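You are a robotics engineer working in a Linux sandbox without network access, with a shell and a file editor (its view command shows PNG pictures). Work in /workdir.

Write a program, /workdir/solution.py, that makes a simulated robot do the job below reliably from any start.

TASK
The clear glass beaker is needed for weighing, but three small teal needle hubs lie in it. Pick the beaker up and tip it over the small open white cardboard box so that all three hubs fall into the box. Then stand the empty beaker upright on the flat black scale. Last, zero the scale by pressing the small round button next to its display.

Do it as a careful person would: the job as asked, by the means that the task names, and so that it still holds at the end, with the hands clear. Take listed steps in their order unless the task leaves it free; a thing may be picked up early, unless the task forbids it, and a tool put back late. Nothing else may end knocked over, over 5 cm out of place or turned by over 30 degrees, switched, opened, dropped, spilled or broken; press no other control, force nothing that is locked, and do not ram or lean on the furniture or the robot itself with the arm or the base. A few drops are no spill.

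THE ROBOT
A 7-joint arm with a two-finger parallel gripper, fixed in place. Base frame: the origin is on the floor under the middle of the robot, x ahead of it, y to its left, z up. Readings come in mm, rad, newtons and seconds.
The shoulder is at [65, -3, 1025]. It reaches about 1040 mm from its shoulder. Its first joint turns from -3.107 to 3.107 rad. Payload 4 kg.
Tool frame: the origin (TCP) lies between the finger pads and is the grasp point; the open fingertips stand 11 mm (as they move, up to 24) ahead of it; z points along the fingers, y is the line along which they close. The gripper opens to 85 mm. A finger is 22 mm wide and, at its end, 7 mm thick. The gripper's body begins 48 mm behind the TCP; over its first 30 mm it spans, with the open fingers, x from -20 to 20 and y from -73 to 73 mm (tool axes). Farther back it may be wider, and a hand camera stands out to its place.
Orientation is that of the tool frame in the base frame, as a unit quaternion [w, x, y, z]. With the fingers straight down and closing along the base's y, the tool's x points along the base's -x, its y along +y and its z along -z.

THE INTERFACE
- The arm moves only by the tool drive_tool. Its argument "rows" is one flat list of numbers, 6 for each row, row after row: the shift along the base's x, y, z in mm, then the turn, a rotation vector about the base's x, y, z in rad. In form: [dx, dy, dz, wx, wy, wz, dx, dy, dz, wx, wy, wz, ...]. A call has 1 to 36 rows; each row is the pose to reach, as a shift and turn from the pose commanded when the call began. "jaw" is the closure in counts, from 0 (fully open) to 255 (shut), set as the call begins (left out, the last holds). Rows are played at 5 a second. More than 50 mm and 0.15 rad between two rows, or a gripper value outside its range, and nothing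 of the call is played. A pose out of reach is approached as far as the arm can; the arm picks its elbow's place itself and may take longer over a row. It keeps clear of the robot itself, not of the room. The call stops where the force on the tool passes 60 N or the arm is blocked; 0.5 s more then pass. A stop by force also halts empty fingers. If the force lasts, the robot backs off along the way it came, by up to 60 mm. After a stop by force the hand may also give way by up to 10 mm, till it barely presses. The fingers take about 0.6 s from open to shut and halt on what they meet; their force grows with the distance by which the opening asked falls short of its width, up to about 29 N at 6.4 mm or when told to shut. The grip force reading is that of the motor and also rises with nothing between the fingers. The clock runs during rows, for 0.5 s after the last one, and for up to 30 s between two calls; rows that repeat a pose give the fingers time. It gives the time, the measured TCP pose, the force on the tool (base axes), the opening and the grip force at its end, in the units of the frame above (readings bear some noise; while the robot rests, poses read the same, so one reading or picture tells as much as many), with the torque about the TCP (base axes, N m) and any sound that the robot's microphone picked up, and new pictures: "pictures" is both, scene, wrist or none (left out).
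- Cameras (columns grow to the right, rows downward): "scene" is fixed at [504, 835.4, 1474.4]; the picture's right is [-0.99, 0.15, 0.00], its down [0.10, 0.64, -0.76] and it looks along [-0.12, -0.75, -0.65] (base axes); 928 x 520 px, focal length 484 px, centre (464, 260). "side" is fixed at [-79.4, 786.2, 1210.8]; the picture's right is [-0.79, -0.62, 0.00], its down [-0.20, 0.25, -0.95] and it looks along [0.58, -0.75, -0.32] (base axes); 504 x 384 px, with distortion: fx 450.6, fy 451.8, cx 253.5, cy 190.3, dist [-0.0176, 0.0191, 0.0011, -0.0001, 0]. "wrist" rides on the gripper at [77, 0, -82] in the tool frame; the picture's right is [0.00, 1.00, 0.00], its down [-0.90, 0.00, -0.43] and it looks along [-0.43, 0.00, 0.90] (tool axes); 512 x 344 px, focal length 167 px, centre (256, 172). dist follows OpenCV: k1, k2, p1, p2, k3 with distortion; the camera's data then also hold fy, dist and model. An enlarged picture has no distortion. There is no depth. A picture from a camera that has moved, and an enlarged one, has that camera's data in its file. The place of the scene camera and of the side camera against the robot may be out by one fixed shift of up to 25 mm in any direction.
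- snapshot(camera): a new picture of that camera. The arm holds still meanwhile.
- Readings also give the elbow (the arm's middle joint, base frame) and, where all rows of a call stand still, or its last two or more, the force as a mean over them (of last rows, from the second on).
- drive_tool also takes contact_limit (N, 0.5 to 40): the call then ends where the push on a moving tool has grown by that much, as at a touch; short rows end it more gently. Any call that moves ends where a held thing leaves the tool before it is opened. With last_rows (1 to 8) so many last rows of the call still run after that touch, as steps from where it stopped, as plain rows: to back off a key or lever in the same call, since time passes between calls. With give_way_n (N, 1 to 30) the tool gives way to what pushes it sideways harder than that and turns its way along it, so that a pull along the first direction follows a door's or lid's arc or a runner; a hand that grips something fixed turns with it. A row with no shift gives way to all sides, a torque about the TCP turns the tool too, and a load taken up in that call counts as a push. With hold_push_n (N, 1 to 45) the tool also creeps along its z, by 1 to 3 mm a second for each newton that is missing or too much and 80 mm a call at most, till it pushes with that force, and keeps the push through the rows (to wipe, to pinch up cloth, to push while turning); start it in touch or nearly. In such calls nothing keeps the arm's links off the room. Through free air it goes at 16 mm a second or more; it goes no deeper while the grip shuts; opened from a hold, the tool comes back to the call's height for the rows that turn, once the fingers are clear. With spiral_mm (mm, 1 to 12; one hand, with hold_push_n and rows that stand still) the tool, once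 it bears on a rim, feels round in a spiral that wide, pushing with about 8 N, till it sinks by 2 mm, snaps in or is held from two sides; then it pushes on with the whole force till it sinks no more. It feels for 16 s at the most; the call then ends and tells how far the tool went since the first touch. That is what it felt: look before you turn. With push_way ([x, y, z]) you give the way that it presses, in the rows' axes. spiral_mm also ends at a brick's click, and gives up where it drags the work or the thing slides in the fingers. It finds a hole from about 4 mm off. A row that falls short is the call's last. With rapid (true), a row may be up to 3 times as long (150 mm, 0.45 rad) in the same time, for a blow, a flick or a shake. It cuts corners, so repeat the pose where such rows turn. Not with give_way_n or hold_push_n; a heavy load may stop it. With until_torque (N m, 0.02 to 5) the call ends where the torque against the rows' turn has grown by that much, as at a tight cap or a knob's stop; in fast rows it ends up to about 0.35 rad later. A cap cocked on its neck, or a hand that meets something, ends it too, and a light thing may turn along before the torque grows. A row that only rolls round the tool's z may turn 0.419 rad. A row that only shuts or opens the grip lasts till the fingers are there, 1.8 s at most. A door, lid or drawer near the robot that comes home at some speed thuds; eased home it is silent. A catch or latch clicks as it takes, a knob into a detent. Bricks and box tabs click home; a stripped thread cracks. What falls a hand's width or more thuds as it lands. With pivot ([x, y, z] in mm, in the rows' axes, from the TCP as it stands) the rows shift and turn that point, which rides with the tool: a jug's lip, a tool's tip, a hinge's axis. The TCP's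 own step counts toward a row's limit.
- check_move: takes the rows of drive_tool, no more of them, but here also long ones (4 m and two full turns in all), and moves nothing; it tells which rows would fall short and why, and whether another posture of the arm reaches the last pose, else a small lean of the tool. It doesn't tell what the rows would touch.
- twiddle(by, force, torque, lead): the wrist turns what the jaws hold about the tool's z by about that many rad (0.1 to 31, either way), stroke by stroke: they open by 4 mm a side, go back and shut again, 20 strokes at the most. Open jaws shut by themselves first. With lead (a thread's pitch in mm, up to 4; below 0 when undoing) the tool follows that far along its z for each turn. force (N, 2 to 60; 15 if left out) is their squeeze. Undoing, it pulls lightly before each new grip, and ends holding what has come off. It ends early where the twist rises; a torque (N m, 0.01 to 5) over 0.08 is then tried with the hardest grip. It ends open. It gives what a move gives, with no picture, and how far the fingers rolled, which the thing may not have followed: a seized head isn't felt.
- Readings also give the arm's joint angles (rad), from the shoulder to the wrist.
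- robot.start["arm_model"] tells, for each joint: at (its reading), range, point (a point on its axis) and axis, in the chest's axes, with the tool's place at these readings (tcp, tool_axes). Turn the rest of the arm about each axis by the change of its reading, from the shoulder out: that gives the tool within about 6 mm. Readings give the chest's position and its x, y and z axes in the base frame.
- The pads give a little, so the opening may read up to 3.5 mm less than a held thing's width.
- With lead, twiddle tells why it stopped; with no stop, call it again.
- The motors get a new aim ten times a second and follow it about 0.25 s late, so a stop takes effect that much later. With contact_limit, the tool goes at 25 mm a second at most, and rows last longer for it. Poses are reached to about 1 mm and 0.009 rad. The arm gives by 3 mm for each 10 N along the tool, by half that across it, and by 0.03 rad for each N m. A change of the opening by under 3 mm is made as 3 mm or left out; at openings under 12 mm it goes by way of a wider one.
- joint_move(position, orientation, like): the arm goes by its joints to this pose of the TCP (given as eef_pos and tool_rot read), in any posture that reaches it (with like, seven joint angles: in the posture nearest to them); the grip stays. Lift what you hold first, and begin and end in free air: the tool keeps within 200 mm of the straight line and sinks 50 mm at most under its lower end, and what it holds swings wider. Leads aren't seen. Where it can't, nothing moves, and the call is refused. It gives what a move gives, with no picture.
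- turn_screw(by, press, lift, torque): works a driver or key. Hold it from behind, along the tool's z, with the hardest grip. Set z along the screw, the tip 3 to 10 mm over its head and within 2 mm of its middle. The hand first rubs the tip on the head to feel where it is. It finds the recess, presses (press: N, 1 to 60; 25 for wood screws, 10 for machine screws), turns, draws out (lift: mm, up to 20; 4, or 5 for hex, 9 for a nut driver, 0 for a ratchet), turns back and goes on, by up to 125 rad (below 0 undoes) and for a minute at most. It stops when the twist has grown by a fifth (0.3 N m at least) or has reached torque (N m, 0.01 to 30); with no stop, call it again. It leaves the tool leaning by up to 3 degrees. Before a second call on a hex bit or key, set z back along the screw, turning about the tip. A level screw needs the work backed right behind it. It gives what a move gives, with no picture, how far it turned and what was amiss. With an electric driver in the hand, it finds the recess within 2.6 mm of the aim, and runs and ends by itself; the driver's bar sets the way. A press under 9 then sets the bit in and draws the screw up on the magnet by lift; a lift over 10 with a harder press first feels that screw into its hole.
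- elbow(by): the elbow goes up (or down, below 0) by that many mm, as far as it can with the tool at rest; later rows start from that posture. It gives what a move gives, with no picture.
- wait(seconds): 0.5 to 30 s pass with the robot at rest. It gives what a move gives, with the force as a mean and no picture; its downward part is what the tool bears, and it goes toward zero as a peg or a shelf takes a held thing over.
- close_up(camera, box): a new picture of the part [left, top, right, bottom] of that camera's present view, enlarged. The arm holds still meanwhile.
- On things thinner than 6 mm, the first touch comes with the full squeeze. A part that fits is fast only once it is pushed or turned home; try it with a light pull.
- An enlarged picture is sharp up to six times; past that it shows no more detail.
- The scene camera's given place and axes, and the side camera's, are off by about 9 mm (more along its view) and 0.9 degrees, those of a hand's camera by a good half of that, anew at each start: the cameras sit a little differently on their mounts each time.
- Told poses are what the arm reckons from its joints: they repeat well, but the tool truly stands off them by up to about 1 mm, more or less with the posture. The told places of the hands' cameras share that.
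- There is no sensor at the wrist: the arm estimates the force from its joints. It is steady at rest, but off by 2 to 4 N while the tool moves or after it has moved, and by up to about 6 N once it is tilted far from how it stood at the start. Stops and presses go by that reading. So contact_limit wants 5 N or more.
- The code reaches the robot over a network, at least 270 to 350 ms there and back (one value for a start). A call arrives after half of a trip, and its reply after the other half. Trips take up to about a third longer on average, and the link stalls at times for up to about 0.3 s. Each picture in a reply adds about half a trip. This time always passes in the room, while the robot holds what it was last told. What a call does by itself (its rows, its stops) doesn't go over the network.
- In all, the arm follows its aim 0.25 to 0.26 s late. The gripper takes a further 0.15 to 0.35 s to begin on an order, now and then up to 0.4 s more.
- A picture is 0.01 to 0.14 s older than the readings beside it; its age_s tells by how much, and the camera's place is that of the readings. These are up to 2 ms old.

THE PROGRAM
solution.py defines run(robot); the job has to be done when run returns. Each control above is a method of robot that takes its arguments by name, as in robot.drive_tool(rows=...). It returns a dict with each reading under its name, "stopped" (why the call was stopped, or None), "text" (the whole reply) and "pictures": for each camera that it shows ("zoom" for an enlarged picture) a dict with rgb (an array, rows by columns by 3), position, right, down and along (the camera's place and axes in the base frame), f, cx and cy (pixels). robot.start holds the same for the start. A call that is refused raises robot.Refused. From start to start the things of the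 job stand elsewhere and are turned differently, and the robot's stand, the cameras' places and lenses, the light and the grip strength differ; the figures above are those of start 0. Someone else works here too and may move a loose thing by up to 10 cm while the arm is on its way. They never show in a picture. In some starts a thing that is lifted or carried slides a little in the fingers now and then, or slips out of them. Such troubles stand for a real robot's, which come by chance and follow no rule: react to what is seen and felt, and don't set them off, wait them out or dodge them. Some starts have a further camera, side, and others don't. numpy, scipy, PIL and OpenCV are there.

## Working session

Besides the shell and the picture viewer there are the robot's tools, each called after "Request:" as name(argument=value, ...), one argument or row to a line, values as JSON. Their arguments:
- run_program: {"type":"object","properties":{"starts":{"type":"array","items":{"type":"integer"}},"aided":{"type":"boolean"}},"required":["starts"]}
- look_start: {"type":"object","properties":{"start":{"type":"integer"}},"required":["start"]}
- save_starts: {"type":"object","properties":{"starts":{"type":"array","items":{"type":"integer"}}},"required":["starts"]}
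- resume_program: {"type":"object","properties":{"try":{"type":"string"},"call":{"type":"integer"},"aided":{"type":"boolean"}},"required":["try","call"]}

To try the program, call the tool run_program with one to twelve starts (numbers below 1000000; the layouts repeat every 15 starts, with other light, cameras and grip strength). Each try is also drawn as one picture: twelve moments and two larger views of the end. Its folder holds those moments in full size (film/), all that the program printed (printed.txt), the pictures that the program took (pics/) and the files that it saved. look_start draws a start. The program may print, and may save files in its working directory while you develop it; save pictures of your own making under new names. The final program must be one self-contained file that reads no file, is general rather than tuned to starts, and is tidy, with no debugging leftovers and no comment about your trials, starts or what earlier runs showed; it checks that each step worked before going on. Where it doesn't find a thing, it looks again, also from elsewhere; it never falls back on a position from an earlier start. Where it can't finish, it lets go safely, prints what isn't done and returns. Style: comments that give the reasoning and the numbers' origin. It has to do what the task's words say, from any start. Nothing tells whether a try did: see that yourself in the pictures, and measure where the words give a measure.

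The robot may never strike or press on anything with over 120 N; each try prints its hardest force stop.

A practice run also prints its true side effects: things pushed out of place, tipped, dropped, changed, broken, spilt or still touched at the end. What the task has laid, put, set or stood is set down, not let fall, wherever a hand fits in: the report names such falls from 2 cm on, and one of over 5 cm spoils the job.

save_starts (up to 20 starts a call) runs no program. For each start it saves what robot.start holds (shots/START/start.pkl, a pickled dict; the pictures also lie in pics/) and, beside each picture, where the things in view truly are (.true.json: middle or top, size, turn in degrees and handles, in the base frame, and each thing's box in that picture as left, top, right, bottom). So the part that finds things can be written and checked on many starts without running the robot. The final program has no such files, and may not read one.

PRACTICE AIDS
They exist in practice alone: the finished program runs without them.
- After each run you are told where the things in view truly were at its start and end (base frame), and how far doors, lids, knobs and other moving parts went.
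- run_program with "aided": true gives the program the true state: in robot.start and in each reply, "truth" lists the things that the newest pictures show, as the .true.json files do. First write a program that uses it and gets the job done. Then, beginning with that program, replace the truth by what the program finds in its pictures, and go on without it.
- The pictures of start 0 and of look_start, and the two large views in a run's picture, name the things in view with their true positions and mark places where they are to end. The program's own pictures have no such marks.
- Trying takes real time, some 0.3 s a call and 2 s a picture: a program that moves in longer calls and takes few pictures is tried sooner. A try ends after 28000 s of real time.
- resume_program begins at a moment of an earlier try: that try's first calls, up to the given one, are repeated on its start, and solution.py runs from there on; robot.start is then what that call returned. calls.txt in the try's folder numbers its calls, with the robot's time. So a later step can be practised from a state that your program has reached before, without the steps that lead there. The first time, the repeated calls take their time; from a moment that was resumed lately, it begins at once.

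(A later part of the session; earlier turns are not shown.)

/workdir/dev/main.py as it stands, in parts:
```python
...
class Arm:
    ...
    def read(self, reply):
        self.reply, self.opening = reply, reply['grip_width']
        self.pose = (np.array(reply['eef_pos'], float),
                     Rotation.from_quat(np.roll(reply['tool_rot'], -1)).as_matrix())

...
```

```bash
cd /workdir; sed -n 850,1300p dev/main.py; cat dev/hook.py
```

```text
        x, y, yaw = refine([view], *thing.parts[0], pose_of, (*found[0].place[:2], found[0].yaw), 3)
        return Sighting(np.array([x, y, thing.top]), yaw, found[0].score)

    def still_there(self, thing, last):
        """Whether the part of a thing that is in view lies within 4 of where it was last seen."""
        view = self.close_up(last.place, thing.radius + 15)
        places, score = level_grid(last.place, 4, 1).reshape(-1, 1, 3), 1.0
        for outline, test in thing.parts:
            points, _, across = placed(outline, (0, turn('z', last.yaw)))
            shown = view.shows(places + points)
            passed = shown * np.clip(strength(view, places + points, across, test), 0, 1)
            score = score * passed.sum(1) / np.maximum(shown.sum(1), len(outline) / 3)
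        return score.max() >= thing.enough

    def find(self, thing, place):
        """Look, from where the hand is, for a thing at its last place and then round about it."""
        seen = self.confirm(thing, place)
        if not seen:
            wide = self.close_up(np.append(place[:2], thing.top), NUDGE + thing.radius)
            for guess in search([wide], thing, place, NUDGE, self.table)[:2]:
                seen = seen or self.confirm(thing, guess.place)
        return seen

    def held_rim(self, hold):
        """The hold as the camera sees it, searched round the last one; None if it is unclear."""
        rim, axes = compose(self.arm.pose, hold.frame)
        # A rim that has come nearer to the camera needs the wider picture.
        for margin in (18, 40):
            seen, share = fit_hold(self.close_up(rim, BEAKER_R + margin, axes), hold)
            if share > 0.55:
                return seen
        return None

    def teal_in_beaker(self, hold):
        """How many square mm of the held beaker's floor, or just round it, look teal."""
        floor, axes = hold.foot(self.arm.pose), compose(self.arm.pose, hold.frame)[1]
        disc = level_grid(4 * UP, BEAKER_R + 8, 1.0)
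        teal = is_teal(self.close_up(floor, BEAKER_R + 15, axes).sample(floor + disc @ axes.T))
        return (teal & (np.linalg.norm(disc, axis=-1) < BEAKER_R + 8)).sum()

    def wood_under_beaker(self, hold):
        """Whether wood shows through the far half of the floor; the walls mirror it in any case."""
        floor, axes = hold.foot(self.arm.pose), compose(self.arm.pose, hold.frame)[1]
        points = level_grid(np.array([16.0, 0.0, 0.0]), 14, 2.0) @ axes.T + floor
        view = self.close_up(floor, BEAKER_R + 15, axes)
        return np.nanmedian(warmth(view.sample(points))) > -0.15

    def teal_at_box(self, box):
        """How many square mm look teal in the box, and on the table round it."""
        view = self.close_up(box.place - BOX_H * UP, 130)
        area = level_grid(np.append(box.place[:2], TABLE + 3), 130, 1.0)
        teal = is_teal(view.sample(area))
        # What is seen through the box's mouth lies in it.
        rays = area - view.position
        mouth = view.position + rays * (BOX.top - view.position[2]) / rays[..., 2:]
        inside = box_solid(box).distance(mouth) < 2
        return (teal & inside).sum(), (teal & ~inside).sum()

    def display_is_zero(self, scale):
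        """Whether the first figure on the display is a 0; None if it can't be read."""
        view = self.close_up(scale.point(DISPLAY_AT), 40)
        cell = 0.25
        x, y = np.meshgrid(np.arange(-27, 27, cell), np.arange(10.5, -10.5, -cell))
        points = scale.place + (DISPLAY_AT + np.dstack([x, y, 0 * x])) @ turn('z', scale.yaw).T
        if not view.shows(points).all():
            return None
        # Strokes are 2 wide, so what is darker than its surroundings within 4 is ink, in glare too.
        ink = cv2.morphologyEx(view.sample(points).mean(-1), cv2.MORPH_BLACKHAT, np.ones((17, 17)))
        if np.percentile(ink, 97) < 0.15:
            return None
        mask = np.uint8(ink > np.percentile(ink, 97) / 2)
        contours, links = cv2.findContours(mask, cv2.RETR_CCOMP, cv2.CHAIN_APPROX_SIMPLE)
        boxes = [cv2.boundingRect(contour) for contour in contours]
        figures = [k for k, box in enumerate(boxes) if links[0, k, 3] < 0 and box[3] * cell > 8]
        if not figures:
            return None
        # The hole of a 0 is nearly as tall as the figure; those of 6, 8 and 9 are under half.
        first = min(figures, key=lambda k: boxes[k][0])
        holes = [box for k, box in enumerate(boxes) if links[0, k, 3] == first]
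        return any(hole[3] > 0.6 * boxes[first][3] for hole in holes)


# ------------------------------------------------------------------------------------- the job

def box_solid(box):
    return Solid(box.place, BOX.top, half=(BOX_L / 2, BOX_W / 2), yaw=box.yaw)


def scale_solid(scale):
    return Solid(scale.place, SCALE.top, half=(SCALE_W / 2, SCALE_L / 2), yaw=scale.yaw)


class Job:
    def __init__(self, robot):
        self.arm = Arm(robot)
        self.eyes = Eyes(self.arm)
        self.beaker = self.box = self.scale = None   # where each was last seen standing
        self.tall = {}                               # solids round the bottle and the bin
        self.doubted = []                            # places where a slanting look missed a thing
        self.hold = None                             # set while the beaker is in the hand
        self.skew = None                             # the fit's error in rim and lean at the grip
        self.trail = []                              # its stances since it could last be stood down
        self.pour = None                             # the pour's plan, while it is tipped
        self.emptied = self.hubs_in_box = self.placed = self.zeroed = False

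    def solids(self, with_box=True, with_scale=True):
        solids = sum(self.tall.values(), ROBOT_BODY)
        return solids + [box_solid(self.box)] * with_box + [scale_solid(self.scale)] * with_scale

    def beaker_foot(self):
        return self.beaker.place - BEAKER_H * UP

    def beaker_on_pan(self):
        """Standing at the scale's height, and within 35 of the pan's middle, wholly on it."""
        rim = self.beaker.place
        return rim[2] > BEAKER.top and apart(rim, self.scale.point(PAN_AT)) < 35

    # Finding things

    def inspect(self, thing, near, tries=2):
        """Look down on a place for a thing, if need be from another side."""
        for pose in list(look_poses(np.append(near[:2], thing.top)))[:tries]:
            self.arm.travel(pose, FROM_ABOVE)
            seen = self.eyes.find(thing, near)
            if seen:
                return seen
        return None

    def locate(self, thing, views):
        for guess in search(views, thing, WORK_MIDDLE, WORK_HALF, self.eyes.table):
            seen = self.inspect(thing, guess.place)
            if seen:
                return seen
        return None

    def look_round(self, stations):
        self.arm.jaw(0)
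        views = self.eyes.survey(stations)
        for thing, shape in TALL_THINGS:
            # An obstacle that isn't there does less harm than one that is missed: a guess will do.
            # The close look does without the bin's slot, which the flap hides from above.
            for guess in search(views, thing, WORK_MIDDLE, WORK_HALF, self.eyes.table)[:1]:
                seen = self.inspect(replace(thing, parts=thing.parts[:2]), guess.place)
                place = (seen or guess).place
                self.tall[thing.name] = [Solid(place, TABLE + top, radius) for top, radius in shape]
        self.scale = self.locate(SCALE, views)
        self.box = self.locate(BOX, views)
        self.beaker = self.locate(BEAKER, views)
        if self.emptied and self.scale:
            # By now the beaker may stand on the scale, where it can pass for one on the table.
            if not self.beaker or scale_solid(self.scale).distance(self.beaker_foot()) < 20:
                self.beaker = self.inspect(BEAKER_ON_SCALE, self.scale.place, tries=4)
        for thing, seen in ((SCALE, self.scale), (BOX, self.box), (BEAKER, self.beaker)):
            if not seen:
                raise Setback(f'the {thing.name} was not found standing on the table')

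    def doubt(self, thing, last):
        """A slanting look has missed a thing, so it has to be looked for from above.

        If that was done already and found it in this same place, the clearer view is believed.
        """
        if not any(apart(last.place, place) < 8 for place in self.doubted):
            self.doubted.append(last.place)
            raise Setback(f'the {thing.name} is not seen where it stood')
        return last

    # Handling the beaker

    def check_beaker(self, within):
        """Look at the standing beaker again, and make sure that it is still where it was."""
        last = self.beaker.place
        looks = BEAKER_ON_SCALE if last[2] > BEAKER.top else BEAKER_FROM_SIDE
        seen = self.eyes.confirm(looks, last)
        still_there = seen and apart(seen.place, last) <= within
        self.beaker = seen if still_there else self.doubt(BEAKER, self.beaker)

    def reach_for_beaker(self, hold, heading):
        """Bring the open fingers round the beaker, looking anew at each stage of the way."""
        def grip():
            return hold.upright(self.beaker_foot(), heading)
        back = backed_off(grip())
        self.arm.travel(raised(back, HIGH - back[0][2]), FROM_SIDE)
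        # Up to 15 is corrected on the way; in the end the open fingers leave 7 on either side.
        self.arm.move(raised(back, 75))
        self.check_beaker(15)
        self.arm.move(backed_off(grip()))
        self.check_beaker(15)
        self.arm.move(backed_off(grip()), grip(), step=10)
        self.check_beaker(5)

    def pick_up(self):
        hold, heading = plan_side_approach(self.beaker_foot(), GRIPS, self.solids())
        self.reach_for_beaker(hold, heading)
        self.arm.jaw(255)
        if not self.arm.holds_beaker():
            raise Setback('the fingers did not close on the beaker')
        # The spout and the flared lip skew the rim's fit a little, so only its changes count.
        self.hold, seen = hold, self.eyes.held_rim(hold) or hold
        self.skew = Hold(seen.rim - hold.rim, seen.lean - hold.lean)
        self.trail = [np.append(self.beaker_foot() + CARRY_HEIGHT * UP, heading)]
        self.go_through(self.trail)
        self.check_hold()

    def check_hold(self):
        """Make sure that the beaker is still held, and follow any slide in the fingers."""
        if not self.arm.holds_beaker():
            raise Setback('the beaker has slipped out of the fingers')
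        skew = self.skew
        seen = self.eyes.held_rim(Hold(self.hold.rim + skew.rim, self.hold.lean + skew.lean))
        if seen:
            hold = Hold(seen.rim - skew.rim, seen.lean - skew.lean)
            shift, tilt = np.linalg.norm(hold.rim - self.hold.rim), abs(hold.lean - self.hold.lean)
            if shift > 2 or tilt > 2.5:              # less is the fit's own scatter
                self.hold = hold

    def need_reserve(self):
        """The rim has to stand so high that a slip would still end between the fingers."""
        if self.hold.reserve < CARRY_HEIGHT or abs(self.hold.lean - GRIP_LEAN) > 15:
            raise Setback('the beaker has slid too far in the fingers')

    def go_through(self, stances):
        self.arm.move(*(self.hold.upright(stance[:3], stance[3]) for stance in stances), step=20)
        self.arm.lift_elbow()

    def carry_to(self, foot, heading):
        """Carry the upright beaker there in legs, with a look at its hold after each."""
        self.need_reserve()
        route = plan_carry(self.hold, self.trail[-1], np.append(foot, heading),
                           self.solids(with_scale=False), self.eyes.table)
        scale, first = scale_solid(self.scale), 0
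        for last, stance in enumerate(route):
            # A leg has five steps, but one at the scale's edge, which a slid beaker would push.
            ground = np.append(stance[:2], TABLE)
            at_scale = 0 < scale.distance(ground) < BEAKER_R + 35
            if last - first == 5 or at_scale or stance is route[-1]:
                self.need_reserve()
                self.go_through(route[first:last + 1])
                self.trail, first = self.trail + route[first + 1:last + 1], last
                room, gap = side_room(ground, stance[3], self.hold, self.solids())
                if self.eyes.bare(ground) > BEAKER_R + 15 and room > 0.05 and gap > 10:
                    self.trail = [stance]
                    self.beaker = replace(self.beaker, place=ground + BEAKER_H * UP)
                self.check_hold()

    def right_beaker(self):
        """Roll the beaker upright the way it came, if it is tipped."""
        if self.pour:
            path, self.pour = pour_path(self.hold, box_solid(self.box), *self.pour), None
            self.arm.move(*path[HALT_STEP::-1])

    def set_down(self, height):
        """Lower the beaker till it bears on what is under it, let go and draw the hand back."""
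        for _ in range(6):
            above = self.hold.foot(self.arm.aim)[2]
            # 6 N is just over the force reading's error. The move ends 12 under the table's top.
            self.arm.follow(raised(self.arm.aim, TABLE - 12 - above), step=2.5, contact_limit=6)
            reached = self.hold.foot(self.arm.pose)[2]
            # A touch at another height than expected has to come twice to be believed.
            if abs(reached - height) < 4 or above - reached < 2 or not self.arm.holds_beaker():
                break
        self.arm.jaw(0)
        self.hold = None
        self.arm.move(backed_off(self.arm.aim), step=15)

    def let_go(self):
        """Free the hand and lift it clear. A held beaker goes back to the last spot with room."""
        if self.hold and self.arm.holds_beaker():
            try:
                self.right_beaker()
                # If it is at that spot already, a beaker that has slid is not lifted again.
                if apart(self.trail[0], self.hold.foot(self.arm.aim)) > 20:
                    self.go_through(self.trail[::-1])
            except Setback as why:
                print(f'The beaker could not be brought back: {why}.')
        if self.hold and self.arm.holds_beaker():
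            self.set_down(self.beaker_foot()[2])
        else:
            self.hold = self.pour = None
            self.arm.jaw(0)
            if (self.beaker and self.arm.bend == FROM_SIDE
                    and apart(self.arm.aim[0], self.beaker.place) < 25):
                self.arm.follow(backed_off(self.arm.aim), step=15)
        self.arm.rise_to(HIGH)

    # The steps of the task

    def tip_over_box(self):
        box = box_solid(self.box)
        self.need_reserve()
        plan = plan_pour(self.hold, box, self.solids(with_box=False), self.trail[-1],
                         self.scale.point(PAN_AT), self.eyes.bare)
        self.carry_to(self.hold.foot(pour_path(self.hold, box, *plan)[0]), plan[0])
        self.need_reserve()
        before = self.eyes.teal_in_beaker(self.hold)
        self.arm.move(*pour_path(self.hold, box, *plan)[:HALT_STEP + 1])
        self.pour = plan
        self.check_hold()
        self.need_reserve()
        if not self.eyes.still_there(BOX, self.box):
            self.doubt(BOX, self.box)
        # Slowly (12 a second), so that the hubs drop from the lip and are not flung.
        path = pour_path(self.hold, box, *plan)[HALT_STEP:]
        self.arm.move(*path, swing=0.05)
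        self.arm.read(self.arm.robot.wait(seconds=1.0))
        self.arm.move(*path[::-1])
        self.check_hold()
        self.right_beaker()
        self.check_hold()
        # Hubs are counted upright, with only the table behind the glass. One that is left would
        # be a third of the teal seen before.
        self.emptied = self.eyes.teal_in_beaker(self.hold) < max(0.12 * before, 15)

    def empty_beaker(self):
        for _ in range(3):
            self.tip_over_box()
            if self.emptied:
                return
        raise Setback('the beaker could not be emptied over the box')

    def stand_on_scale(self):
        pan = self.scale.point(PAN_AT)
        _, heading = plan_side_approach(pan, [self.hold], self.solids())
        above = np.append(pan[:2], TABLE + CARRY_HEIGHT)
        self.carry_to(above, heading)
        if self.eyes.wood_under_beaker(self.hold):
            self.doubt(SCALE, self.scale)
        self.arm.move(self.hold.upright(above, heading))
        self.set_down(pan[2])
        seen = self.eyes.find(BEAKER_ON_SCALE, pan) or self.inspect(BEAKER_ON_SCALE, pan, tries=4)
        if not seen:
            raise Setback('the beaker is not seen upright on the scale')
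        self.beaker = seen

    def check_box(self):
        self.box = self.inspect(BOX, self.box.place) or self.box
        inside, outside = self.eyes.teal_at_box(self.box)
        # With its blurred edge a hub covers 50 square mm on end and 130 lying. None is left in the
        # beaker, so it remains to see enough teal inside for three, and none outside.
        self.hubs_in_box = inside >= 150 and outside < 50

    def read_scale(self):
        """Find the scale anew; tells whether it shows zero, or None if glare hides the figures."""
        display, found = self.scale.point(DISPLAY_AT), False
        for pose in look_poses(display):
            self.arm.travel(pose, FROM_ABOVE)
            seen = self.eyes.find(SCALE, self.scale.place)
            if seen:
                self.scale, found = seen, True
                zero = self.eyes.display_is_zero(seen)
                if zero is not None:
                    return zero
        if not found:
            raise Setback('the scale is no longer seen where it stood')
        return None

    def zero_scale(self):
        self.arm.jaw(255)
        self.read_scale()
        self.placed = self.beaker_on_pan()
        if not self.placed:
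            raise Setback('the beaker does not stand on the middle of the pan')
        # A key takes 3 to 40 N: begin gently, and press harder only if it has not worked.
        for force in (6, 15, 30, 40):
            button = self.scale.point(BUTTON_AT)
            beaker = Solid(self.beaker.place, self.beaker.place[2], BEAKER_R + 5)
            touch = button + SHUT_TIP * UP, plan_press(button, sum(self.tall.values(), [beaker]))
            high = raised(touch, HIGH - touch[0][2])
            self.arm.travel(high, FROM_ABOVE)
            self.arm.move(raised(touch, 8))
            # The key goes 2 deep, and the arm gives by 3 for each 10 N.
            self.arm.follow(raised(touch, -6 - 0.3 * force), step=1.5, contact_limit=force)
            clicked = 'click' in self.arm.reply['text']
            self.arm.move(high)
            zero = self.read_scale()
            if zero or (zero is None and clicked):
                self.zeroed = True
                return
        raise Setback('the scale does not show zero')

    def do(self, stations):
        """Do whatever is left of the task, beginning with a look at the whole table."""
        self.look_round(stations)
        if not self.beaker_on_pan():
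            self.pick_up()
            if not self.emptied:
                self.empty_beaker()
            self.stand_on_scale()
        self.check_box()
        self.zero_scale()


def run(robot):
    job = Job(robot)
    for attempt in range(10):
        try:
            job.do(SURVEYS[attempt % 2])
            break
        except (Setback, robot.Refused) as why:
            print(f'Setback: {why}.')
        try:
            job.let_go()
        except (Setback, robot.Refused) as why:
            print(f'While letting go: {why}.')
    for step, done in (('empty the beaker', job.emptied),
                       ('get all three hubs into the box', job.hubs_in_box),
                       ('stand the beaker on the scale', job.placed),
                       ('zero the scale', job.zeroed)):
        print('Done:' if done else 'Not done:', step)


# ======================= development hook (not part of the final program)
import builtins as _b, pickle as _pk, sys as _sys, time as _t
np.set_printoptions(suppress=True, precision=1, linewidth=200)
_LOG = []; _T = {}
def _tr(*a):
    with open('trace.txt', 'a') as f: _b.print(*a, file=f)
def print(*a):
    _b.print(*a); _tr('PRINT', *a)
def _who():
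    f = _sys._getframe(2); names = []
    while f:
        if not f.f_code.co_name.startswith(('_', '<')) and f.f_code.co_name not in ('run', 'do', 'picture', 'close_up', 'follow', 'move'): names.append(f.f_code.co_name)
        if f.f_code.co_name == 'run': break
        f = f.f_back
    return '/'.join(names[::-1])
_NAMES = dict(beaker='lab beaker', box='needle box', scale='kitchen scale', bottle='alcohol bottle', bin='sharps bin')
class _Spy:
    def __init__(s, r): s._r = r; s.start = r.start; s.Refused = r.Refused; s.n = 0
    def __getattr__(s, k):
        def _call(**kw):
            r = getattr(s._r, k)(**kw); s.n += 1
            for t in r.get('truth') or []: _T[t['name']] = t
            if k == 'close_up':
                a = _JOB[0].arm; e = _JOB[0].eyes
                _LOG.append(dict(tag=_who(), pic=r['pictures']['zoom'], truth=r.get('truth'), pose=a.pose, width=a.opening, offset=e.offset, wood=e.wood, table=e.table and vars(e.table), n=s.n, hold=_JOB[0].hold and vars(_JOB[0].hold)))
            else:
                snd = [l for l in r['text'].split('\n') if 'click' in l or 'thud' in l]
                _tr(f'  {s.n} {k} {_who()}', np.round(r['eef_pos']), r['wrist_force'], r['grip_width'], r['time'], 'J', ' '.join(f'{j:.2f}' for j in r['joint angles']), 'E', round(r['elbow'][2]), 'was', _JOB[0].arm.pose[0] - _JOB[0].arm.aim[0], (r['stopped'] or '')[:90], snd or '')
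            return r
        return _call
def _wrap(cls, name, show):
    f = getattr(cls, name)
    def _g(*a, **k):
        r = f(*a, **k); _tr(f'{name} [{len(_LOG) - 1}]', show(r, *a)); return r
    setattr(cls, name, _g)
def _err(thing, place):
    t = _T.get(_NAMES[thing.name]); return f"err {place[:2] - t['centre'][:2]}" if t else ''
_search = search
def search(views, thing, near, half, table):
    r = _search(views, thing, near, half, table)
    _tr(f'    search {thing.name} {half}', [(np.round(s.place[:2]).tolist(), round(float(s.score), 2)) for s in r]); return r
_wrap(Eyes, 'confirm', lambda r, e, thing, place: f'{thing.name} ' + (f'{r.place} yaw {r.yaw:.1f} score {r.score:.2f} {_err(thing, r.place)}' if r else f'NONE at {place}'))
def _held(r, e, hold):
    if r is None: return 'NONE'
    t = _T.get('lab beaker'); p, R = e.arm.pose
    return f'{r.rim} lean {r.lean:.1f}' + (f" true centre in tool {R.T @ (t['centre'] - p)} tilt {t['tilt']}" if t else '')
_wrap(Eyes, 'held_rim', _held)
for _n in ('still_there', 'wood_under_beaker', 'teal_in_beaker', 'teal_at_box', 'display_is_zero'): _wrap(Eyes, _n, lambda r, *a: r)
_wrap(Eyes, 'survey', lambda r, e, st: f'offset {e.offset} wood {e.wood}')
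_TEST = None
def _once(name, before=None, after=None):
    f = getattr(Job, name); used = []
    def _g(s, *a, **k):
        first = not used; used.append(1)
        if first and before: before(s)
        r = f(s, *a, **k)
        if first and after: after(s)
        return r
    setattr(Job, name, _g)
def _shift(what, by):
    def _f(s):
        t = getattr(s, what); v = by(s) if callable(by) else np.array([*by, 0.0])
        setattr(s, what, Sighting(t.place + v, t.yaw, t.score)); _tr('FAKE', what, v)
    return _f
if _TEST == 'beaker+box':
    _once('pick_up', before=_shift('beaker', (55, -45))); _once('empty_beaker', before=_shift('box', (-45, -50)))
if _TEST == 'scale':
    _once('stand_on_scale', before=_shift('scale', lambda s: turn('z', s.scale.yaw) @ (36.0, 25, 0)))
if _TEST == 'slip':
    _once('check_hold', before=lambda s: (s.arm.jaw(0), s.arm.jaw(0)))
_JOB = []; _init = Job.__init__
def _init2(s, robot): _JOB[:] = [s]; _init(s, robot)
Job.__init__ = _init2
_run = run
def run(robot):
    _LOG.clear(); _T.clear(); t = _t.process_time()
    try: _run(_Spy(robot))
    finally:
        _pk.dump(_LOG, open('log.pkl', 'wb')); _tr('cpu', _t.process_time() - t, 'pictures', len(_LOG))
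```

```bash
cd /workdir; cat dev/main.py dev/hook.py | sed "s/^_TEST = None/_TEST = 'beaker+box'/" > solution.py; python3 -c "import ast;ast.parse(open('solution.py').read())"; cat dev/summ.sh; ls runs | tail -5
```

```text
#!/bin/bash
# one compact block per run: prints, lowest scores, teal numbers
for d in $(ls -d /workdir/runs/$1_start* | sort -t t -k3 -n); do
python3 - "$d" <<'P'
import sys,re
d=sys.argv[1]; t=open(d+'/trace.txt').read()
sc={}
for m in re.finditer(r'^confirm \[\d+\] (\w+) (NONE|.*score (\S+))',t,re.M): sc.setdefault(m[1],[]).append('X' if m[2]=='NONE' else m[3][1:] if m[3][0]=='0' else '1')
held=[(float(m[1]),float(m[2])) if m[1] else None for m in re.finditer(r'^held_rim \[\d+\] (?:\[ *(\S+) .*?lean (\S+)|NONE)',t,re.M)]
print(d.split('/')[-1],' '.join(k[:3]+':'+','.join(v) for k,v in sc.items()))
print('   hold',' '.join('None' if h is None else f'{h[0]:.0f}/{h[1]:.0f}' for h in held),'teal',re.findall(r'teal_in_beaker \S+ (\d+)',t),re.findall(r'int64\((\d+)\)',t),'disp',re.findall(r'display_is_zero \S+ (\w+)',t),'clicks',t.count('click'),'thud' if 'thud' in t else '')
for l in re.findall(r'^PRINT (.*)',t,re.M):
    if not l.startswith('Done'): print('   !',l[:150])
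P
done
036_start14
036_start2
036_start5
036_start6
036_start8
```

Request:
run_program(
  starts=[10,4],
  aided=true,
)

```text
start 10: the program ran to its end; ended at 375 s after 147 calls; force stops 0; side effects: none; picture: runs/037_start10/film.png
truly, at the start (base frame, mm): lab beaker middle [431.0, 10.0, 797.0], turned -152.0 degrees; needle box middle [708.0, -10.0, 779.0], turned -84.0 degrees; kitchen scale pan top [465.0, 478.0, 768.0], turned 0.0 degrees; kitchen scale tare button middle [520.0, 374.0, 769.0], slid to -0.0 (shut 0.0, open 2.0); alcohol bottle cap middle [550.0, 300.0, 893.0], turned 10.0 degrees; alcohol bottle middle [550.0, 300.0, 824.0], turned 10.0 degrees; sharps bin flap middle [686.0, 378.0, 898.0], turned to 150.0 degrees (shut 0.0, open 150.0); sharps bin middle [700.0, 340.0, 817.0], turned 20.0 degrees
truly, at the end (base frame, mm): lab beaker middle [468.0, 481.0, 815.0], turned -82.0 degrees; needle box middle [708.0, -10.0, 779.0], turned -84.0 degrees; kitchen scale pan top [465.0, 478.0, 768.0], turned 0.0 degrees; kitchen scale tare button middle [520.0, 374.0, 769.0], slid to -0.0 (shut 0.0, open 2.0); alcohol bottle cap middle [550.0, 300.0, 893.0], turned 10.0 degrees; alcohol bottle middle [550.0, 300.0, 824.0], turned 10.0 degrees; kitchen scale middle [465.0, 460.0, 759.0], turned 0.0 degrees; sharps bin flap middle [686.0, 378.0, 898.0], turned to 150.0 degrees (shut 0.0, open 150.0); sharps bin middle [700.0, 340.0, 817.0], turned 20.0 degrees
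truly, parts that move: kitchen scale tare button slides from 0 (shut) to 2 (open) mm: -0 at the start, -0 to 1.4 on the way, -0 at the end; sharps bin flap turns from 0 (shut) to 150 (open) degrees: 150 at the start, 150 to 150 on the way, 150 at the end
Setback: the beaker is not seen where it stood.
Setback: the beaker has slid too far in the fingers.
Done: empty the beaker
Done: get all three hubs into the box
Done: stand the beaker on the scale
Done: zero the scale

start 4: the program ran to its end; ended at 407 s after 163 calls; force stops 0; side effects: none; picture: runs/037_start4/film.png
truly, at the start (base frame, mm): lab beaker middle [413.0, 3.0, 797.0], turned 76.0 degrees; needle box middle [733.0, -52.0, 779.0], turned -86.0 degrees; kitchen scale pan top [415.0, 428.0, 768.0], turned 0.0 degrees; kitchen scale tare button middle [470.0, 324.0, 769.0], slid to -0.0 (shut 0.0, open 2.0)
truly, at the end (base frame, mm): lab beaker middle [419.0, 428.0, 815.0], turned 162.0 degrees; needle box middle [736.0, -53.0, 779.0], turned -88.0 degrees; kitchen scale pan top [415.0, 428.0, 768.0], turned 0.0 degrees; kitchen scale tare button middle [470.0, 324.0, 769.0], slid to -0.0 (shut 0.0, open 2.0); alcohol bottle cap middle [500.0, 250.0, 893.0], turned 10.0 degrees; alcohol bottle middle [500.0, 250.0, 824.0], turned 10.0 degrees; kitchen scale middle [415.0, 410.0, 759.0], turned 0.0 degrees; sharps bin flap middle [636.0, 328.0, 898.0], turned to 150.0 degrees (shut 0.0, open 150.0); sharps bin middle [650.0, 290.0, 817.0], turned 20.0 degrees
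truly, parts that move: kitchen scale tare button slides from 0 (shut) to 2 (open) mm: -0 at the start, -0 to 1.2 on the way, -0 at the end; sharps bin flap turns from 0 (shut) to 150 (open) degrees: 150 at the start, 150 to 150 on the way, 150 at the end
Setback: the beaker is not seen where it stood.
Setback: the box is not seen where it stood.
Done: empty the beaker
Done: get all three hubs into the box
Done: stand the beaker on the scale
Done: zero the scale
```

```bash
cd /workdir; bash dev/summ.sh 037; grep -n -E "FAKE|still_there|PRINT|held_rim" runs/037_start10/trace.txt | cut -c1-200; echo; grep -n -E "FAKE|still_there|PRINT|held_rim|confirm.*box" runs/037_start4/trace.txt | cut -c1-200
```

```text
037_start4 bin:.79,.79,.79 bot:.88,.89,.89 sca:1,.99,1,.92,.97 box:1,.99,1,.99 bea:.84,X,.68,.92,.74,.80,.77,.88,.74,.72,.70
   hold 44/68 44/68 44/68 44/66 44/66 44/68 44/67 44/68 44/67 44/67 44/68 44/68 44/67 44/67 44/67 44/67 44/67 44/66 44/67 teal ['300', '314', '0'] ['273', '0'] disp ['False', 'True'] clicks 1 
   ! Setback: the beaker is not seen where it stood.
   ! Setback: the box is not seen where it stood.
037_start10 bin:.79,.78,.78 bot:.79,.76,.78 sca:1,1,1,.96,.95 box:1,1,1,1 bea:.74,X,.83,.87,.74,.80,.78,.88,.82,.64,.89
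   hold 43/68 43/68 30/69 43/67 43/68 42/63 42/63 42/63 42/63 42/63 42/63 42/62 42/62 42/63 42/63 teal ['221', '0'] ['400', '0'] disp ['False', 'True'] clicks 1 
   ! Setback: the beaker is not seen where it stood.
   ! Setback: the beaker has slid too far in the fingers.
26:FAKE beaker [ 55. -45.   0.]
32:PRINT Setback: the beaker is not seen where it stood.
73:held_rim [26] [42.9  0.9 -9.2] lean 67.6 true centre in tool [ 0.4 -1.3  5.3] tilt 0
76:held_rim [27] [42.9  0.9 -9.3] lean 67.8 true centre in tool [-0.4 -0.5  6. ] tilt 0
77:FAKE box [-45. -50.   0.]
79:held_rim [28] [30.1  1.4 -2.5] lean 69.3 true centre in tool [-12.   -1.3  10.6] tilt 1
80:PRINT Setback: the beaker has slid too far in the fingers.
123:held_rim [43] [42.8  0.8 -9.3] lean 67.3 true centre in tool [ 0.9 -0.9  5.5] tilt 0
125:held_rim [44] [42.9  0.7 -9.4] lean 67.6 true centre in tool [ 0.5 -1.4  5.6] tilt 0
127:held_rim [45] [ 41.8   1.3 -14.1] lean 63.2 true centre in tool [ 0.7 -0.2  5. ] tilt 4
130:held_rim [47] [ 42.    1.2 -14.2] lean 63.4 true centre in tool [ 1.4 -1.6  4.5] tilt 51
131:still_there [48] True
136:held_rim [49] [ 42.    1.2 -14.2] lean 63.4 true centre in tool [ 2.1 -0.9  4.4] tilt 52
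138:held_rim [50] [ 41.7   1.3 -14.1] lean 63.0 true centre in tool [ 1.1 -0.3  5. ] tilt 1
141:held_rim [52] [ 41.8   1.3 -14.1] lean 62.7 true centre in tool [ 0.9 -0.6  5.3] tilt 1
143:held_rim [53] [ 41.7   1.4 -14. ] lean 62.6 true centre in tool [ 0.8 -0.4  5.3] tilt 1
145:held_rim [54] [ 41.6   1.4 -14. ] lean 62.2 true centre in tool [ 0.7 -1.   4.2] tilt 1
147:held_rim [55] [ 41.6   1.5 -14.1] lean 62.4 true centre in tool [ 0.5 -1.2  4.8] tilt 1
149:held_rim [56] [ 41.6   1.5 -14. ] lean 62.8 true centre in tool [ 0.4 -0.3  4.7] tilt 1
151:held_rim [57] [ 41.7   1.3 -14.1] lean 62.8 true centre in tool [ 1.2 -0.7  4.6] tilt 1
178:PRINT Done: empty the beaker
179:PRINT Done: get all three hubs into the box
180:PRINT Done: stand the beaker on the scale
181:PRINT Done: zero the scale

21:confirm [9] box [734.6 -52.5 808. ] yaw 93.7 score 1.00 err [ 1.6 -0.5]
26:FAKE beaker [ 55. -45.   0.]
32:PRINT Setback: the beaker is not seen where it stood.
56:confirm [21] box [734.5 -54.  808. ] yaw 94.6 score 0.99 err [ 1.5 -2. ]
73:held_rim [26] [44.2 -0.  -9. ] lean 67.7 true centre in tool [0.6 2.1 6.4] tilt 0
76:held_rim [27] [44.1 -0.1 -9. ] lean 67.9 true centre in tool [0.4 1.6 7. ] tilt 0
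77:FAKE box [-45. -50.   0.]
80:held_rim [28] [44.  -0.1 -8.8] lean 67.7 true centre in tool [0.5 3.2 6.8] tilt 0
83:held_rim [29] [43.9 -0.1 -9. ] lean 66.0 true centre in tool [0.5 2.7 5.8] tilt 0
85:held_rim [30] [43.9 -0.  -9. ] lean 66.5 true centre in tool [0.  3.  6.5] tilt 0
88:held_rim [32] [43.9 -0.2 -9. ] lean 67.7 true centre in tool [1.6 3.5 6.4] tilt 51
89:still_there [33] False
90:PRINT Setback: the box is not seen where it stood.
118:confirm [43] box [737.5 -53.2 808. ] yaw 92.1 score 1.00 err [ 1.5 -0.2]
135:held_rim [48] [44.3 -0.2 -9.2] lean 66.7 true centre in tool [1.4 1.4 7.3] tilt 0
137:held_rim [49] [44.5 -0.1 -9.2] lean 67.5 true centre in tool [1.4 1.6 7.2] tilt 0
140:held_rim [50] [44.2 -0.1 -9.3] lean 67.0 true centre in tool [0.5 2.5 7.4] tilt 0
142:held_rim [51] [44.2 -0.  -9.2] lean 67.3 true centre in tool [0.7 2.5 6.6] tilt 0
145:held_rim [53] [44.4 -0.2 -9.4] lean 67.5 true centre in tool [1.1 3.  6.6] tilt 52
146:still_there [54] True
151:held_rim [55] [44.4 -0.2 -9.4] lean 67.6 true centre in tool [0.9 3.  6.4] tilt 52
153:held_rim [56] [44.3 -0.  -9.2] lean 67.3 true centre in tool [0.7 2.3 7.3] tilt 0
156:held_rim [58] [44.3 -0.2 -9.1] lean 66.8 true centre in tool [0.6 2.1 7.1] tilt 0
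158:held_rim [59] [44.3 -0.1 -9.1] lean 67.1 true centre in tool [0.1 2.3 7. ] tilt 0
161:held_rim [60] [44.3 -0.1 -9.1] lean 66.8 true centre in tool [-0.   1.1  7.6] tilt 0
163:held_rim [61] [44.4 -0.1 -9.2] lean 67.0 true centre in tool [0.1 1.3 7.6] tilt 0
165:held_rim [62] [44.3 -0.  -9.1] lean 66.0 true centre in tool [0.7 2.1 7.3] tilt 0
167:held_rim [63] [44.2  0.  -9.1] lean 66.9 true centre in tool [0.  1.1 7.5] tilt 0
179:confirm [66] box [737.6 -54.6 808. ] yaw 93.1 score 0.99 err [ 1.6 -1.6]
194:PRINT Done: empty the beaker
195:PRINT Done: get all three hubs into the box
196:PRINT Done: stand the beaker on the scale
197:PRINT Done: zero the scale
```

```bash
cd /workdir; (cat dev/main.py dev/hook.py; echo; echo "GRIPS = GRIPS[1:]") > solution.py; python3 -c "import ast;ast.parse(open('solution.py').read())"
```

```text
(no output)
```

Request:
run_program(
  starts=[1,7,12],
  aided=true,
)

```text
start 1: the program ran to its end; ended at 305 s after 124 calls; force stops 0; side effects: none; picture: runs/038_start1/film.png
truly, at the start (base frame, mm): lab beaker middle [412.0, 48.0, 797.0], turned -7.0 degrees; needle box middle [622.0, -101.0, 779.0], turned 100.0 degrees; kitchen scale pan top [465.0, 428.0, 768.0], turned 0.0 degrees; kitchen scale tare button middle [520.0, 324.0, 769.0], slid to -0.0 (shut 0.0, open 2.0)
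truly, at the end (base frame, mm): lab beaker middle [466.0, 431.0, 815.0], turned 62.0 degrees; needle box middle [622.0, -101.0, 779.0], turned 100.0 degrees; kitchen scale pan top [465.0, 428.0, 768.0], turned 0.0 degrees; kitchen scale tare button middle [520.0, 324.0, 769.0], slid to -0.0 (shut 0.0, open 2.0); alcohol bottle cap middle [550.0, 250.0, 893.0], turned 10.0 degrees; alcohol bottle middle [550.0, 250.0, 824.0], turned 10.0 degrees; kitchen scale middle [465.0, 410.0, 759.0], turned 0.0 degrees; sharps bin flap middle [686.0, 328.0, 898.0], turned to 150.0 degrees (shut 0.0, open 150.0); sharps bin middle [700.0, 290.0, 817.0], turned 20.0 degrees
truly, parts that move: kitchen scale tare button slides from 0 (shut) to 2 (open) mm: -0 at the start, -0 to 1.2 on the way, -0 at the end; sharps bin flap turns from 0 (shut) to 150 (open) degrees: 150 at the start, 150 to 150 on the way, 150 at the end
Setback: the beaker has slid too far in the fingers.
Done: empty the beaker
Done: get all three hubs into the box
Done: stand the beaker on the scale
Done: zero the scale

start 7: the program ran to its end; ended at 194 s after 85 calls; force stops 0; side effects: none; picture: runs/038_start7/film.png
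truly, at the start (base frame, mm): lab beaker middle [485.0, -144.0, 797.0], turned 151.0 degrees; needle box middle [665.0, -63.0, 779.0], turned 162.0 degrees; kitchen scale pan top [465.0, 378.0, 768.0], turned 0.0 degrees; kitchen scale tare button middle [520.0, 274.0, 769.0], slid to -0.0 (shut 0.0, open 2.0); alcohol bottle cap middle [550.0, 200.0, 893.0], turned 10.0 degrees; alcohol bottle middle [550.0, 200.0, 824.0], turned 10.0 degrees
truly, at the end (base frame, mm): lab beaker middle [469.0, 381.0, 815.0], turned -133.0 degrees; needle box middle [665.0, -63.0, 779.0], turned 163.0 degrees; kitchen scale pan top [465.0, 378.0, 768.0], turned 0.0 degrees; kitchen scale tare button middle [520.0, 274.0, 769.0], slid to -0.0 (shut 0.0, open 2.0); alcohol bottle cap middle [550.0, 200.0, 893.0], turned 10.0 degrees; alcohol bottle middle [550.0, 200.0, 824.0], turned 10.0 degrees; kitchen scale middle [465.0, 360.0, 759.0], turned 0.0 degrees; sharps bin flap middle [686.0, 278.0, 898.0], turned to 150.0 degrees (shut 0.0, open 150.0); sharps bin middle [700.0, 240.0, 817.0], turned 20.0 degrees
truly, parts that move: kitchen scale tare button slides from 0 (shut) to 2 (open) mm: -0 at the start, -0 to 1.2 on the way, -0 at the end; sharps bin flap turns from 0 (shut) to 150 (open) degrees: 150 at the start, 150 to 150 on the way, 150 at the end
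Done: empty the beaker
Done: get all three hubs into the box
Done: stand the beaker on the scale
Done: zero the scale

start 12: the program ran to its end; ended at 304 s after 123 calls; force stops 0; side effects: none; picture: runs/038_start12/film.png
truly, at the start (base frame, mm): lab beaker middle [473.0, -168.0, 797.0], turned -97.0 degrees; needle box middle [629.0, -138.0, 779.0], turned -171.0 degrees; kitchen scale pan top [465.0, 378.0, 768.0], turned 0.0 degrees; kitchen scale tare button middle [520.0, 274.0, 769.0], slid to -0.0 (shut 0.0, open 2.0); alcohol bottle cap middle [550.0, 200.0, 893.0], turned 10.0 degrees; alcohol bottle middle [550.0, 200.0, 824.0], turned 10.0 degrees; sharps bin flap middle [686.0, 278.0, 898.0], turned to 150.0 degrees (shut 0.0, open 150.0); kitchen scale middle [465.0, 360.0, 759.0], turned 0.0 degrees; sharps bin middle [700.0, 240.0, 817.0], turned 20.0 degrees
truly, at the end (base frame, mm): lab beaker middle [471.0, 380.0, 815.0], turned -127.0 degrees; needle box middle [629.0, -138.0, 779.0], turned -171.0 degrees; kitchen scale pan top [465.0, 378.0, 768.0], turned 0.0 degrees; kitchen scale tare button middle [520.0, 274.0, 769.0], slid to -0.0 (shut 0.0, open 2.0); alcohol bottle cap middle [550.0, 200.0, 893.0], turned 10.0 degrees; alcohol bottle middle [550.0, 200.0, 824.0], turned 10.0 degrees; kitchen scale middle [465.0, 360.0, 759.0], turned 0.0 degrees; sharps bin flap middle [686.0, 278.0, 898.0], turned to 150.0 degrees (shut 0.0, open 150.0); sharps bin middle [700.0, 240.0, 817.0], turned 20.0 degrees
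truly, parts that move: kitchen scale tare button slides from 0 (shut) to 2 (open) mm: -0 at the start, -0 to 1 on the way, -0 at the end; sharps bin flap turns from 0 (shut) to 150 (open) degrees: 150 at the start, 150 to 150 on the way, 150 at the end
Setback: a move ended early: stopped in row 7: the held thing left the tool; the commanded pose is now the measured one.
Done: empty the beaker
Done: get all three hubs into the box
Done: stand the beaker on the scale
Done: zero the scale
```

```bash
cd /workdir; bash dev/summ.sh 038; for s in 1 12; do echo == $s; grep -n -E "FAKE|still_there|PRINT|held_rim|left the tool|thud" runs/038_start$s/trace.txt | cut -c1-260 | head -14; done; echo; grep -n -B12 -A14 "left the tool" runs/038_start12/trace.txt | head -50 | cut -c1-280
```

```text
038_start1 bin:.80,.78 bot:.84,.84 sca:1,1,.91,.93 box:1,1,1 bea:.83,.87,.81,.73,.74,.85,.86,.88,.75
   hold 34/59 5/52 34/59 34/59 34/59 34/59 34/59 35/59 35/59 34/59 34/59 34/60 34/59 33/58 33/58 33/57 teal ['278', '0'] ['405', '0'] disp ['False', 'True'] clicks 1 
   ! Setback: the beaker has slid too far in the fingers.
038_start7 bin:.78 bot:.91 sca:1,.99,.96 box:1,1 bea:.74,.82,.90,.84,.75
   hold 34/59 34/59 34/59 34/59 34/59 34/60 34/60 34/59 34/56 34/55 34/54 34/54 34/60 34/59 teal ['269', '0'] ['190', '0'] disp ['False', 'True'] clicks 1 
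038_start12 bin:.78,.78 bot:.90,.89 sca:1,1,.91,.92 box:1,1,1 bea:.72,.92,.84,.85,.73,.87,.80,.68,.78
   hold 35/60 35/60 34/60 34/60 34/60 34/60 34/59 35/59 40/57 38/57 38/57 38/57 38/57 38/57 36/59 35/57 teal ['322', '0'] ['332', '0'] disp ['False', 'True'] clicks 1 
   ! Setback: a move ended early: stopped in row 7: the held thing left the tool; the commanded pose is now the measured one.
== 1
38:held_rim [14] [33.8 -0.5 -6.9] lean 59.4 true centre in tool [-6.9  1.  10.4] tilt 0
41:held_rim [15] [ 5.2 -0.2  6. ] lean 52.0 true centre in tool [-31.2   1.3  30.2] tilt 10
42:PRINT Setback: the beaker has slid too far in the fingers.
85:held_rim [30] [34.2 -0.3 -8.4] lean 59.4 true centre in tool [-6.7  0.9 10.4] tilt 0
88:held_rim [31] [34.  -0.3 -8.2] lean 59.0 true centre in tool [-6.5  1.2 11.3] tilt 0
90:held_rim [32] [33.9 -0.4 -8.1] lean 58.9 true centre in tool [-7.3  0.9 11.2] tilt 0
93:held_rim [33] [34.2 -0.2 -8.4] lean 59.4 true centre in tool [-7.3  0.4 11.2] tilt 0
95:held_rim [34] [34.1 -0.3 -8.3] lean 59.1 true centre in tool [-6.4 -0.9  9.9] tilt 0
98:held_rim [36] [34.7  0.  -8.7] lean 59.2 true centre in tool [-7.5  1.6 11.3] tilt 53
99:still_there [37] True
104:held_rim [38] [34.7  0.1 -8.7] lean 59.3 true centre in tool [-7.8  1.5 10.7] tilt 53
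106:held_rim [39] [34.1 -0.3 -8.3] lean 59.1 true centre in tool [-6.7  0.7 11.3] tilt 0
109:held_rim [41] [34.2 -0.2 -8.4] lean 59.3 true centre in tool [-7.3  1.  11.3] tilt 0
111:held_rim [42] [34.3 -0.2 -8.5] lean 59.5 true centre in tool [-6.5  0.8 11.1] tilt 0
== 12
38:held_rim [14] [35.3  0.4 -6.3] lean 59.8 true centre in tool [-5.7 -0.4 12.6] tilt 0
41:held_rim [15] [35.3  0.4 -6.3] lean 59.7 true centre in tool [-6.4 -0.4 12.9] tilt 0
42:  34 drive_tool empty_beaker/tip_over_box/carry_to/go_through [497. -72. 843.] [-0.5, -0.1, 3.4] 16.8 97.5 J 0.67 0.86 0.23 2.25 -1.55 -0.91 0.05 E 1299 was [ 0.6  0.1 -0.1] stopped in row 7: the held thing left the tool; the commanded pose is now the measu
43:PRINT Setback: a move ended early: stopped in row 7: the held thing left the tool; the commanded pose is now the measured one.
84:held_rim [30] [34.4  0.5 -8. ] lean 59.5 true centre in tool [-5.5 -1.2 12.9] tilt 0
87:held_rim [31] [34.4  0.5 -8. ] lean 59.9 true centre in tool [-6.  -1.2 13.5] tilt 0
89:held_rim [32] [34.4  0.6 -8. ] lean 60.0 true centre in tool [-5.8 -0.7 13. ] tilt 0
91:held_rim [33] [34.2  0.5 -7.9] lean 59.5 true centre in tool [-5.5 -0.5 14.1] tilt 0
93:held_rim [34] [34.2  0.4 -7.9] lean 59.3 true centre in tool [-5.1 -0.5 13.9] tilt 0
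96:held_rim [36] [34.7  0.6 -7.9] lean 58.6 true centre in tool [-5.2 -1.  13.3] tilt 53
97:still_there [37] True
102:held_rim [38] [ 40.1   0.5 -10.2] lean 56.6 true centre in tool [ 0.  -0.9 13.1] tilt 54
104:held_rim [39] [37.8  0.4 -9. ] lean 57.3 true centre in tool [-1.5 -1.3 14.2] tilt 1
107:held_rim [41] [37.8  0.3 -8.9] lean 57.1 true centre in tool [-0.7 -1.2 14.7] tilt 0

30-confirm [11] beaker [ 472.7 -168.9  845. ] yaw -2.2 score 0.92 err [-0.3 -0.9]
31-  25 drive_tool pick_up/reach_for_beaker [448. -91. 849.] [-0.1, -0.5, 2.2] 85.2 81.7 J 0.79 0.87 0.39 2.20 -1.95 -0.83 0.24 E 1294 was [ 0.3  0.1 -0.4]  
32-    search beaker 12 [([471.0, -169.0], 0.84)]
33-confirm [12] beaker [ 471.6 -168.1  845. ] yaw -0.2 score 0.84 err [-1.4 -0.1]
34-  27 drive_tool pick_up/reach_for_beaker [ 469. -162.  809.] [0.7, -0.4, 1.8] 85.2 85.2 J 0.66 1.02 0.51 2.21 -1.65 -0.66 0.02 E 1243 was [-0.3  0.   0.1]  
35-    search beaker 12 [([473.0, -170.0], 0.85)]
36-confirm [13] beaker [ 472.6 -168.9  845. ] yaw 4.4 score 0.85 err [-0.4 -0.9]
37-  29 drive_tool pick_up/jaw [ 469. -161.  809.] [1.3, -0.7, 2.4] 69.6 88.2 J 0.66 1.02 0.50 2.21 -1.66 -0.66 0.02 E 1243 was [-0.6 -0.5  0. ]  
38-held_rim [14] [35.3  0.4 -6.3] lean 59.8 true centre in tool [-5.7 -0.4 12.6] tilt 0
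39-  31 drive_tool pick_up/go_through [ 470. -162.  844.] [1.4, -2.4, 1.1] 69.6 90.1 J 0.67 0.91 0.52 2.22 -1.70 -0.68 0.14 E 1280 was [-0.4  0.3  0.1]  
40-  32 elbow pick_up/go_through/lift_elbow [ 471. -162.  844.] [1.9, -1.7, 1.1] 69.6 91.7 J 0.50 0.87 0.29 2.21 -1.65 -0.87 0.11 E 1296 was [-0.8 -0.1  0. ]  
41-held_rim [15] [35.3  0.4 -6.3] lean 59.7 true centre in tool [-6.4 -0.4 12.9] tilt 0
42:  34 drive_tool empty_beaker/tip_over_box/carry_to/go_through [497. -72. 843.] [-0.5, -0.1, 3.4] 16.8 97.5 J 0.67 0.86 0.23 2.25 -1.55 -0.91 0.05 E 1299 was [ 0.6  0.1 -0.1] stopped in row 7: the held thing left the tool; the commanded pose is now the measured one 
43:PRINT Setback: a move ended early: stopped in row 7: the held thing left the tool; the commanded pose is now the measured one.
44-  35 drive_tool let_go/jaw [497. -71. 843.] [0.7, -0.6, 2.3] 85.2 100.6 J 0.67 0.86 0.23 2.25 -1.55 -0.91 0.06 E 1299 was [0. 0. 0.]  
45-  36 drive_tool let_go/rise_to [ 497.  -71. 1030.] [-0.9, -0.2, 1.9] 85.2 102.8 J 0.69 0.33 0.24 2.15 -1.88 -1.07 0.77 E 1422 was [-0.2  0.2  0. ]  
46-  37 drive_tool look_round/jaw [ 497.  -72. 1030.] [-0.3, -0.3, 2.3] 85.2 104.9 J 0.69 0.33 0.24 2.15 -1.87 -1.07 0.77 E 1422 was [0.  0.7 0.1]  
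47-  38 drive_tool look_round/survey/travel [ 732. -109. 1030.] [-1.5, 0.5, 2.1] 85.2 108.5 J -0.25 0.52 -0.12 2.00 -0.07 -0.60 0.11 E 1391 was [-0.4  0.  -0.1]  
48-  39 joint_move look_round/survey/travel/joint_move [ 330.  200. 1080.] [-0.7, -1.0, 0.7] 85.2 114.3 J 1.04 -0.18 -0.07 2.09 0.63 1.03 -1.40 E 1439 was [ 0.4  1.2 -0.1]  
49-  42 joint_move look_round/survey/travel/joint_move [ 700.  200. 1040.] [-0.9, -0.5, 2.1] 85.2 119.8 J 0.45 0.81 0.03 0.70 0.30 1.48 -1.14 E 1313 was [ 0.   0.1 -0.2]  
50-  45 joint_move look_round/survey/travel/joint_move [ 680. -120. 1040.] [-2.1, 0.0, 0.8] 85.2 129.3 J -0.42 0.75 -0.05 0.86 -0.40 1.47 1.46 E 1333 was [ 0.3 -0.2 -0.2]  
51-survey [21] offset [-9.5  2.2  9.2] wood [5.2 5.1 4.7]
52-    search bin 420.0 [([701.0, 240.0], 0.56)]
53-  48 joint_move look_round/inspect/travel/joint_move [ 626.  212. 1029.] [0.4, -0.3, 1.4] 85.2 139.4 J 0.37 0.60 0.02 1.09 -0.02 1.28 0.01 E 1372 was [ 0.  -0.2  0.4]  
54-    search bin 12 [([701.0, 237.0], 0.78)]
55-confirm [22] bin [701.8 238.5 884. ] yaw -0.0 score 0.78 err [ 1.8 -1.5]
56-    search bottle 420.0 [([560.0, 198.0], 0.31), ([569.0, 183.0], 0.15), ([548.0, 210.0], 0.14)]
57-  50 joint_move look_round/inspect/travel/joint_move [ 486.  168. 1030.] [-0.2, -1.1, 1.2] 85.2 143.3 J 0.37 0.25 0.00 1.64 -0.00 1.08 0.00 E 1432 was [-0.1 -0.1 -0.7]  
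```

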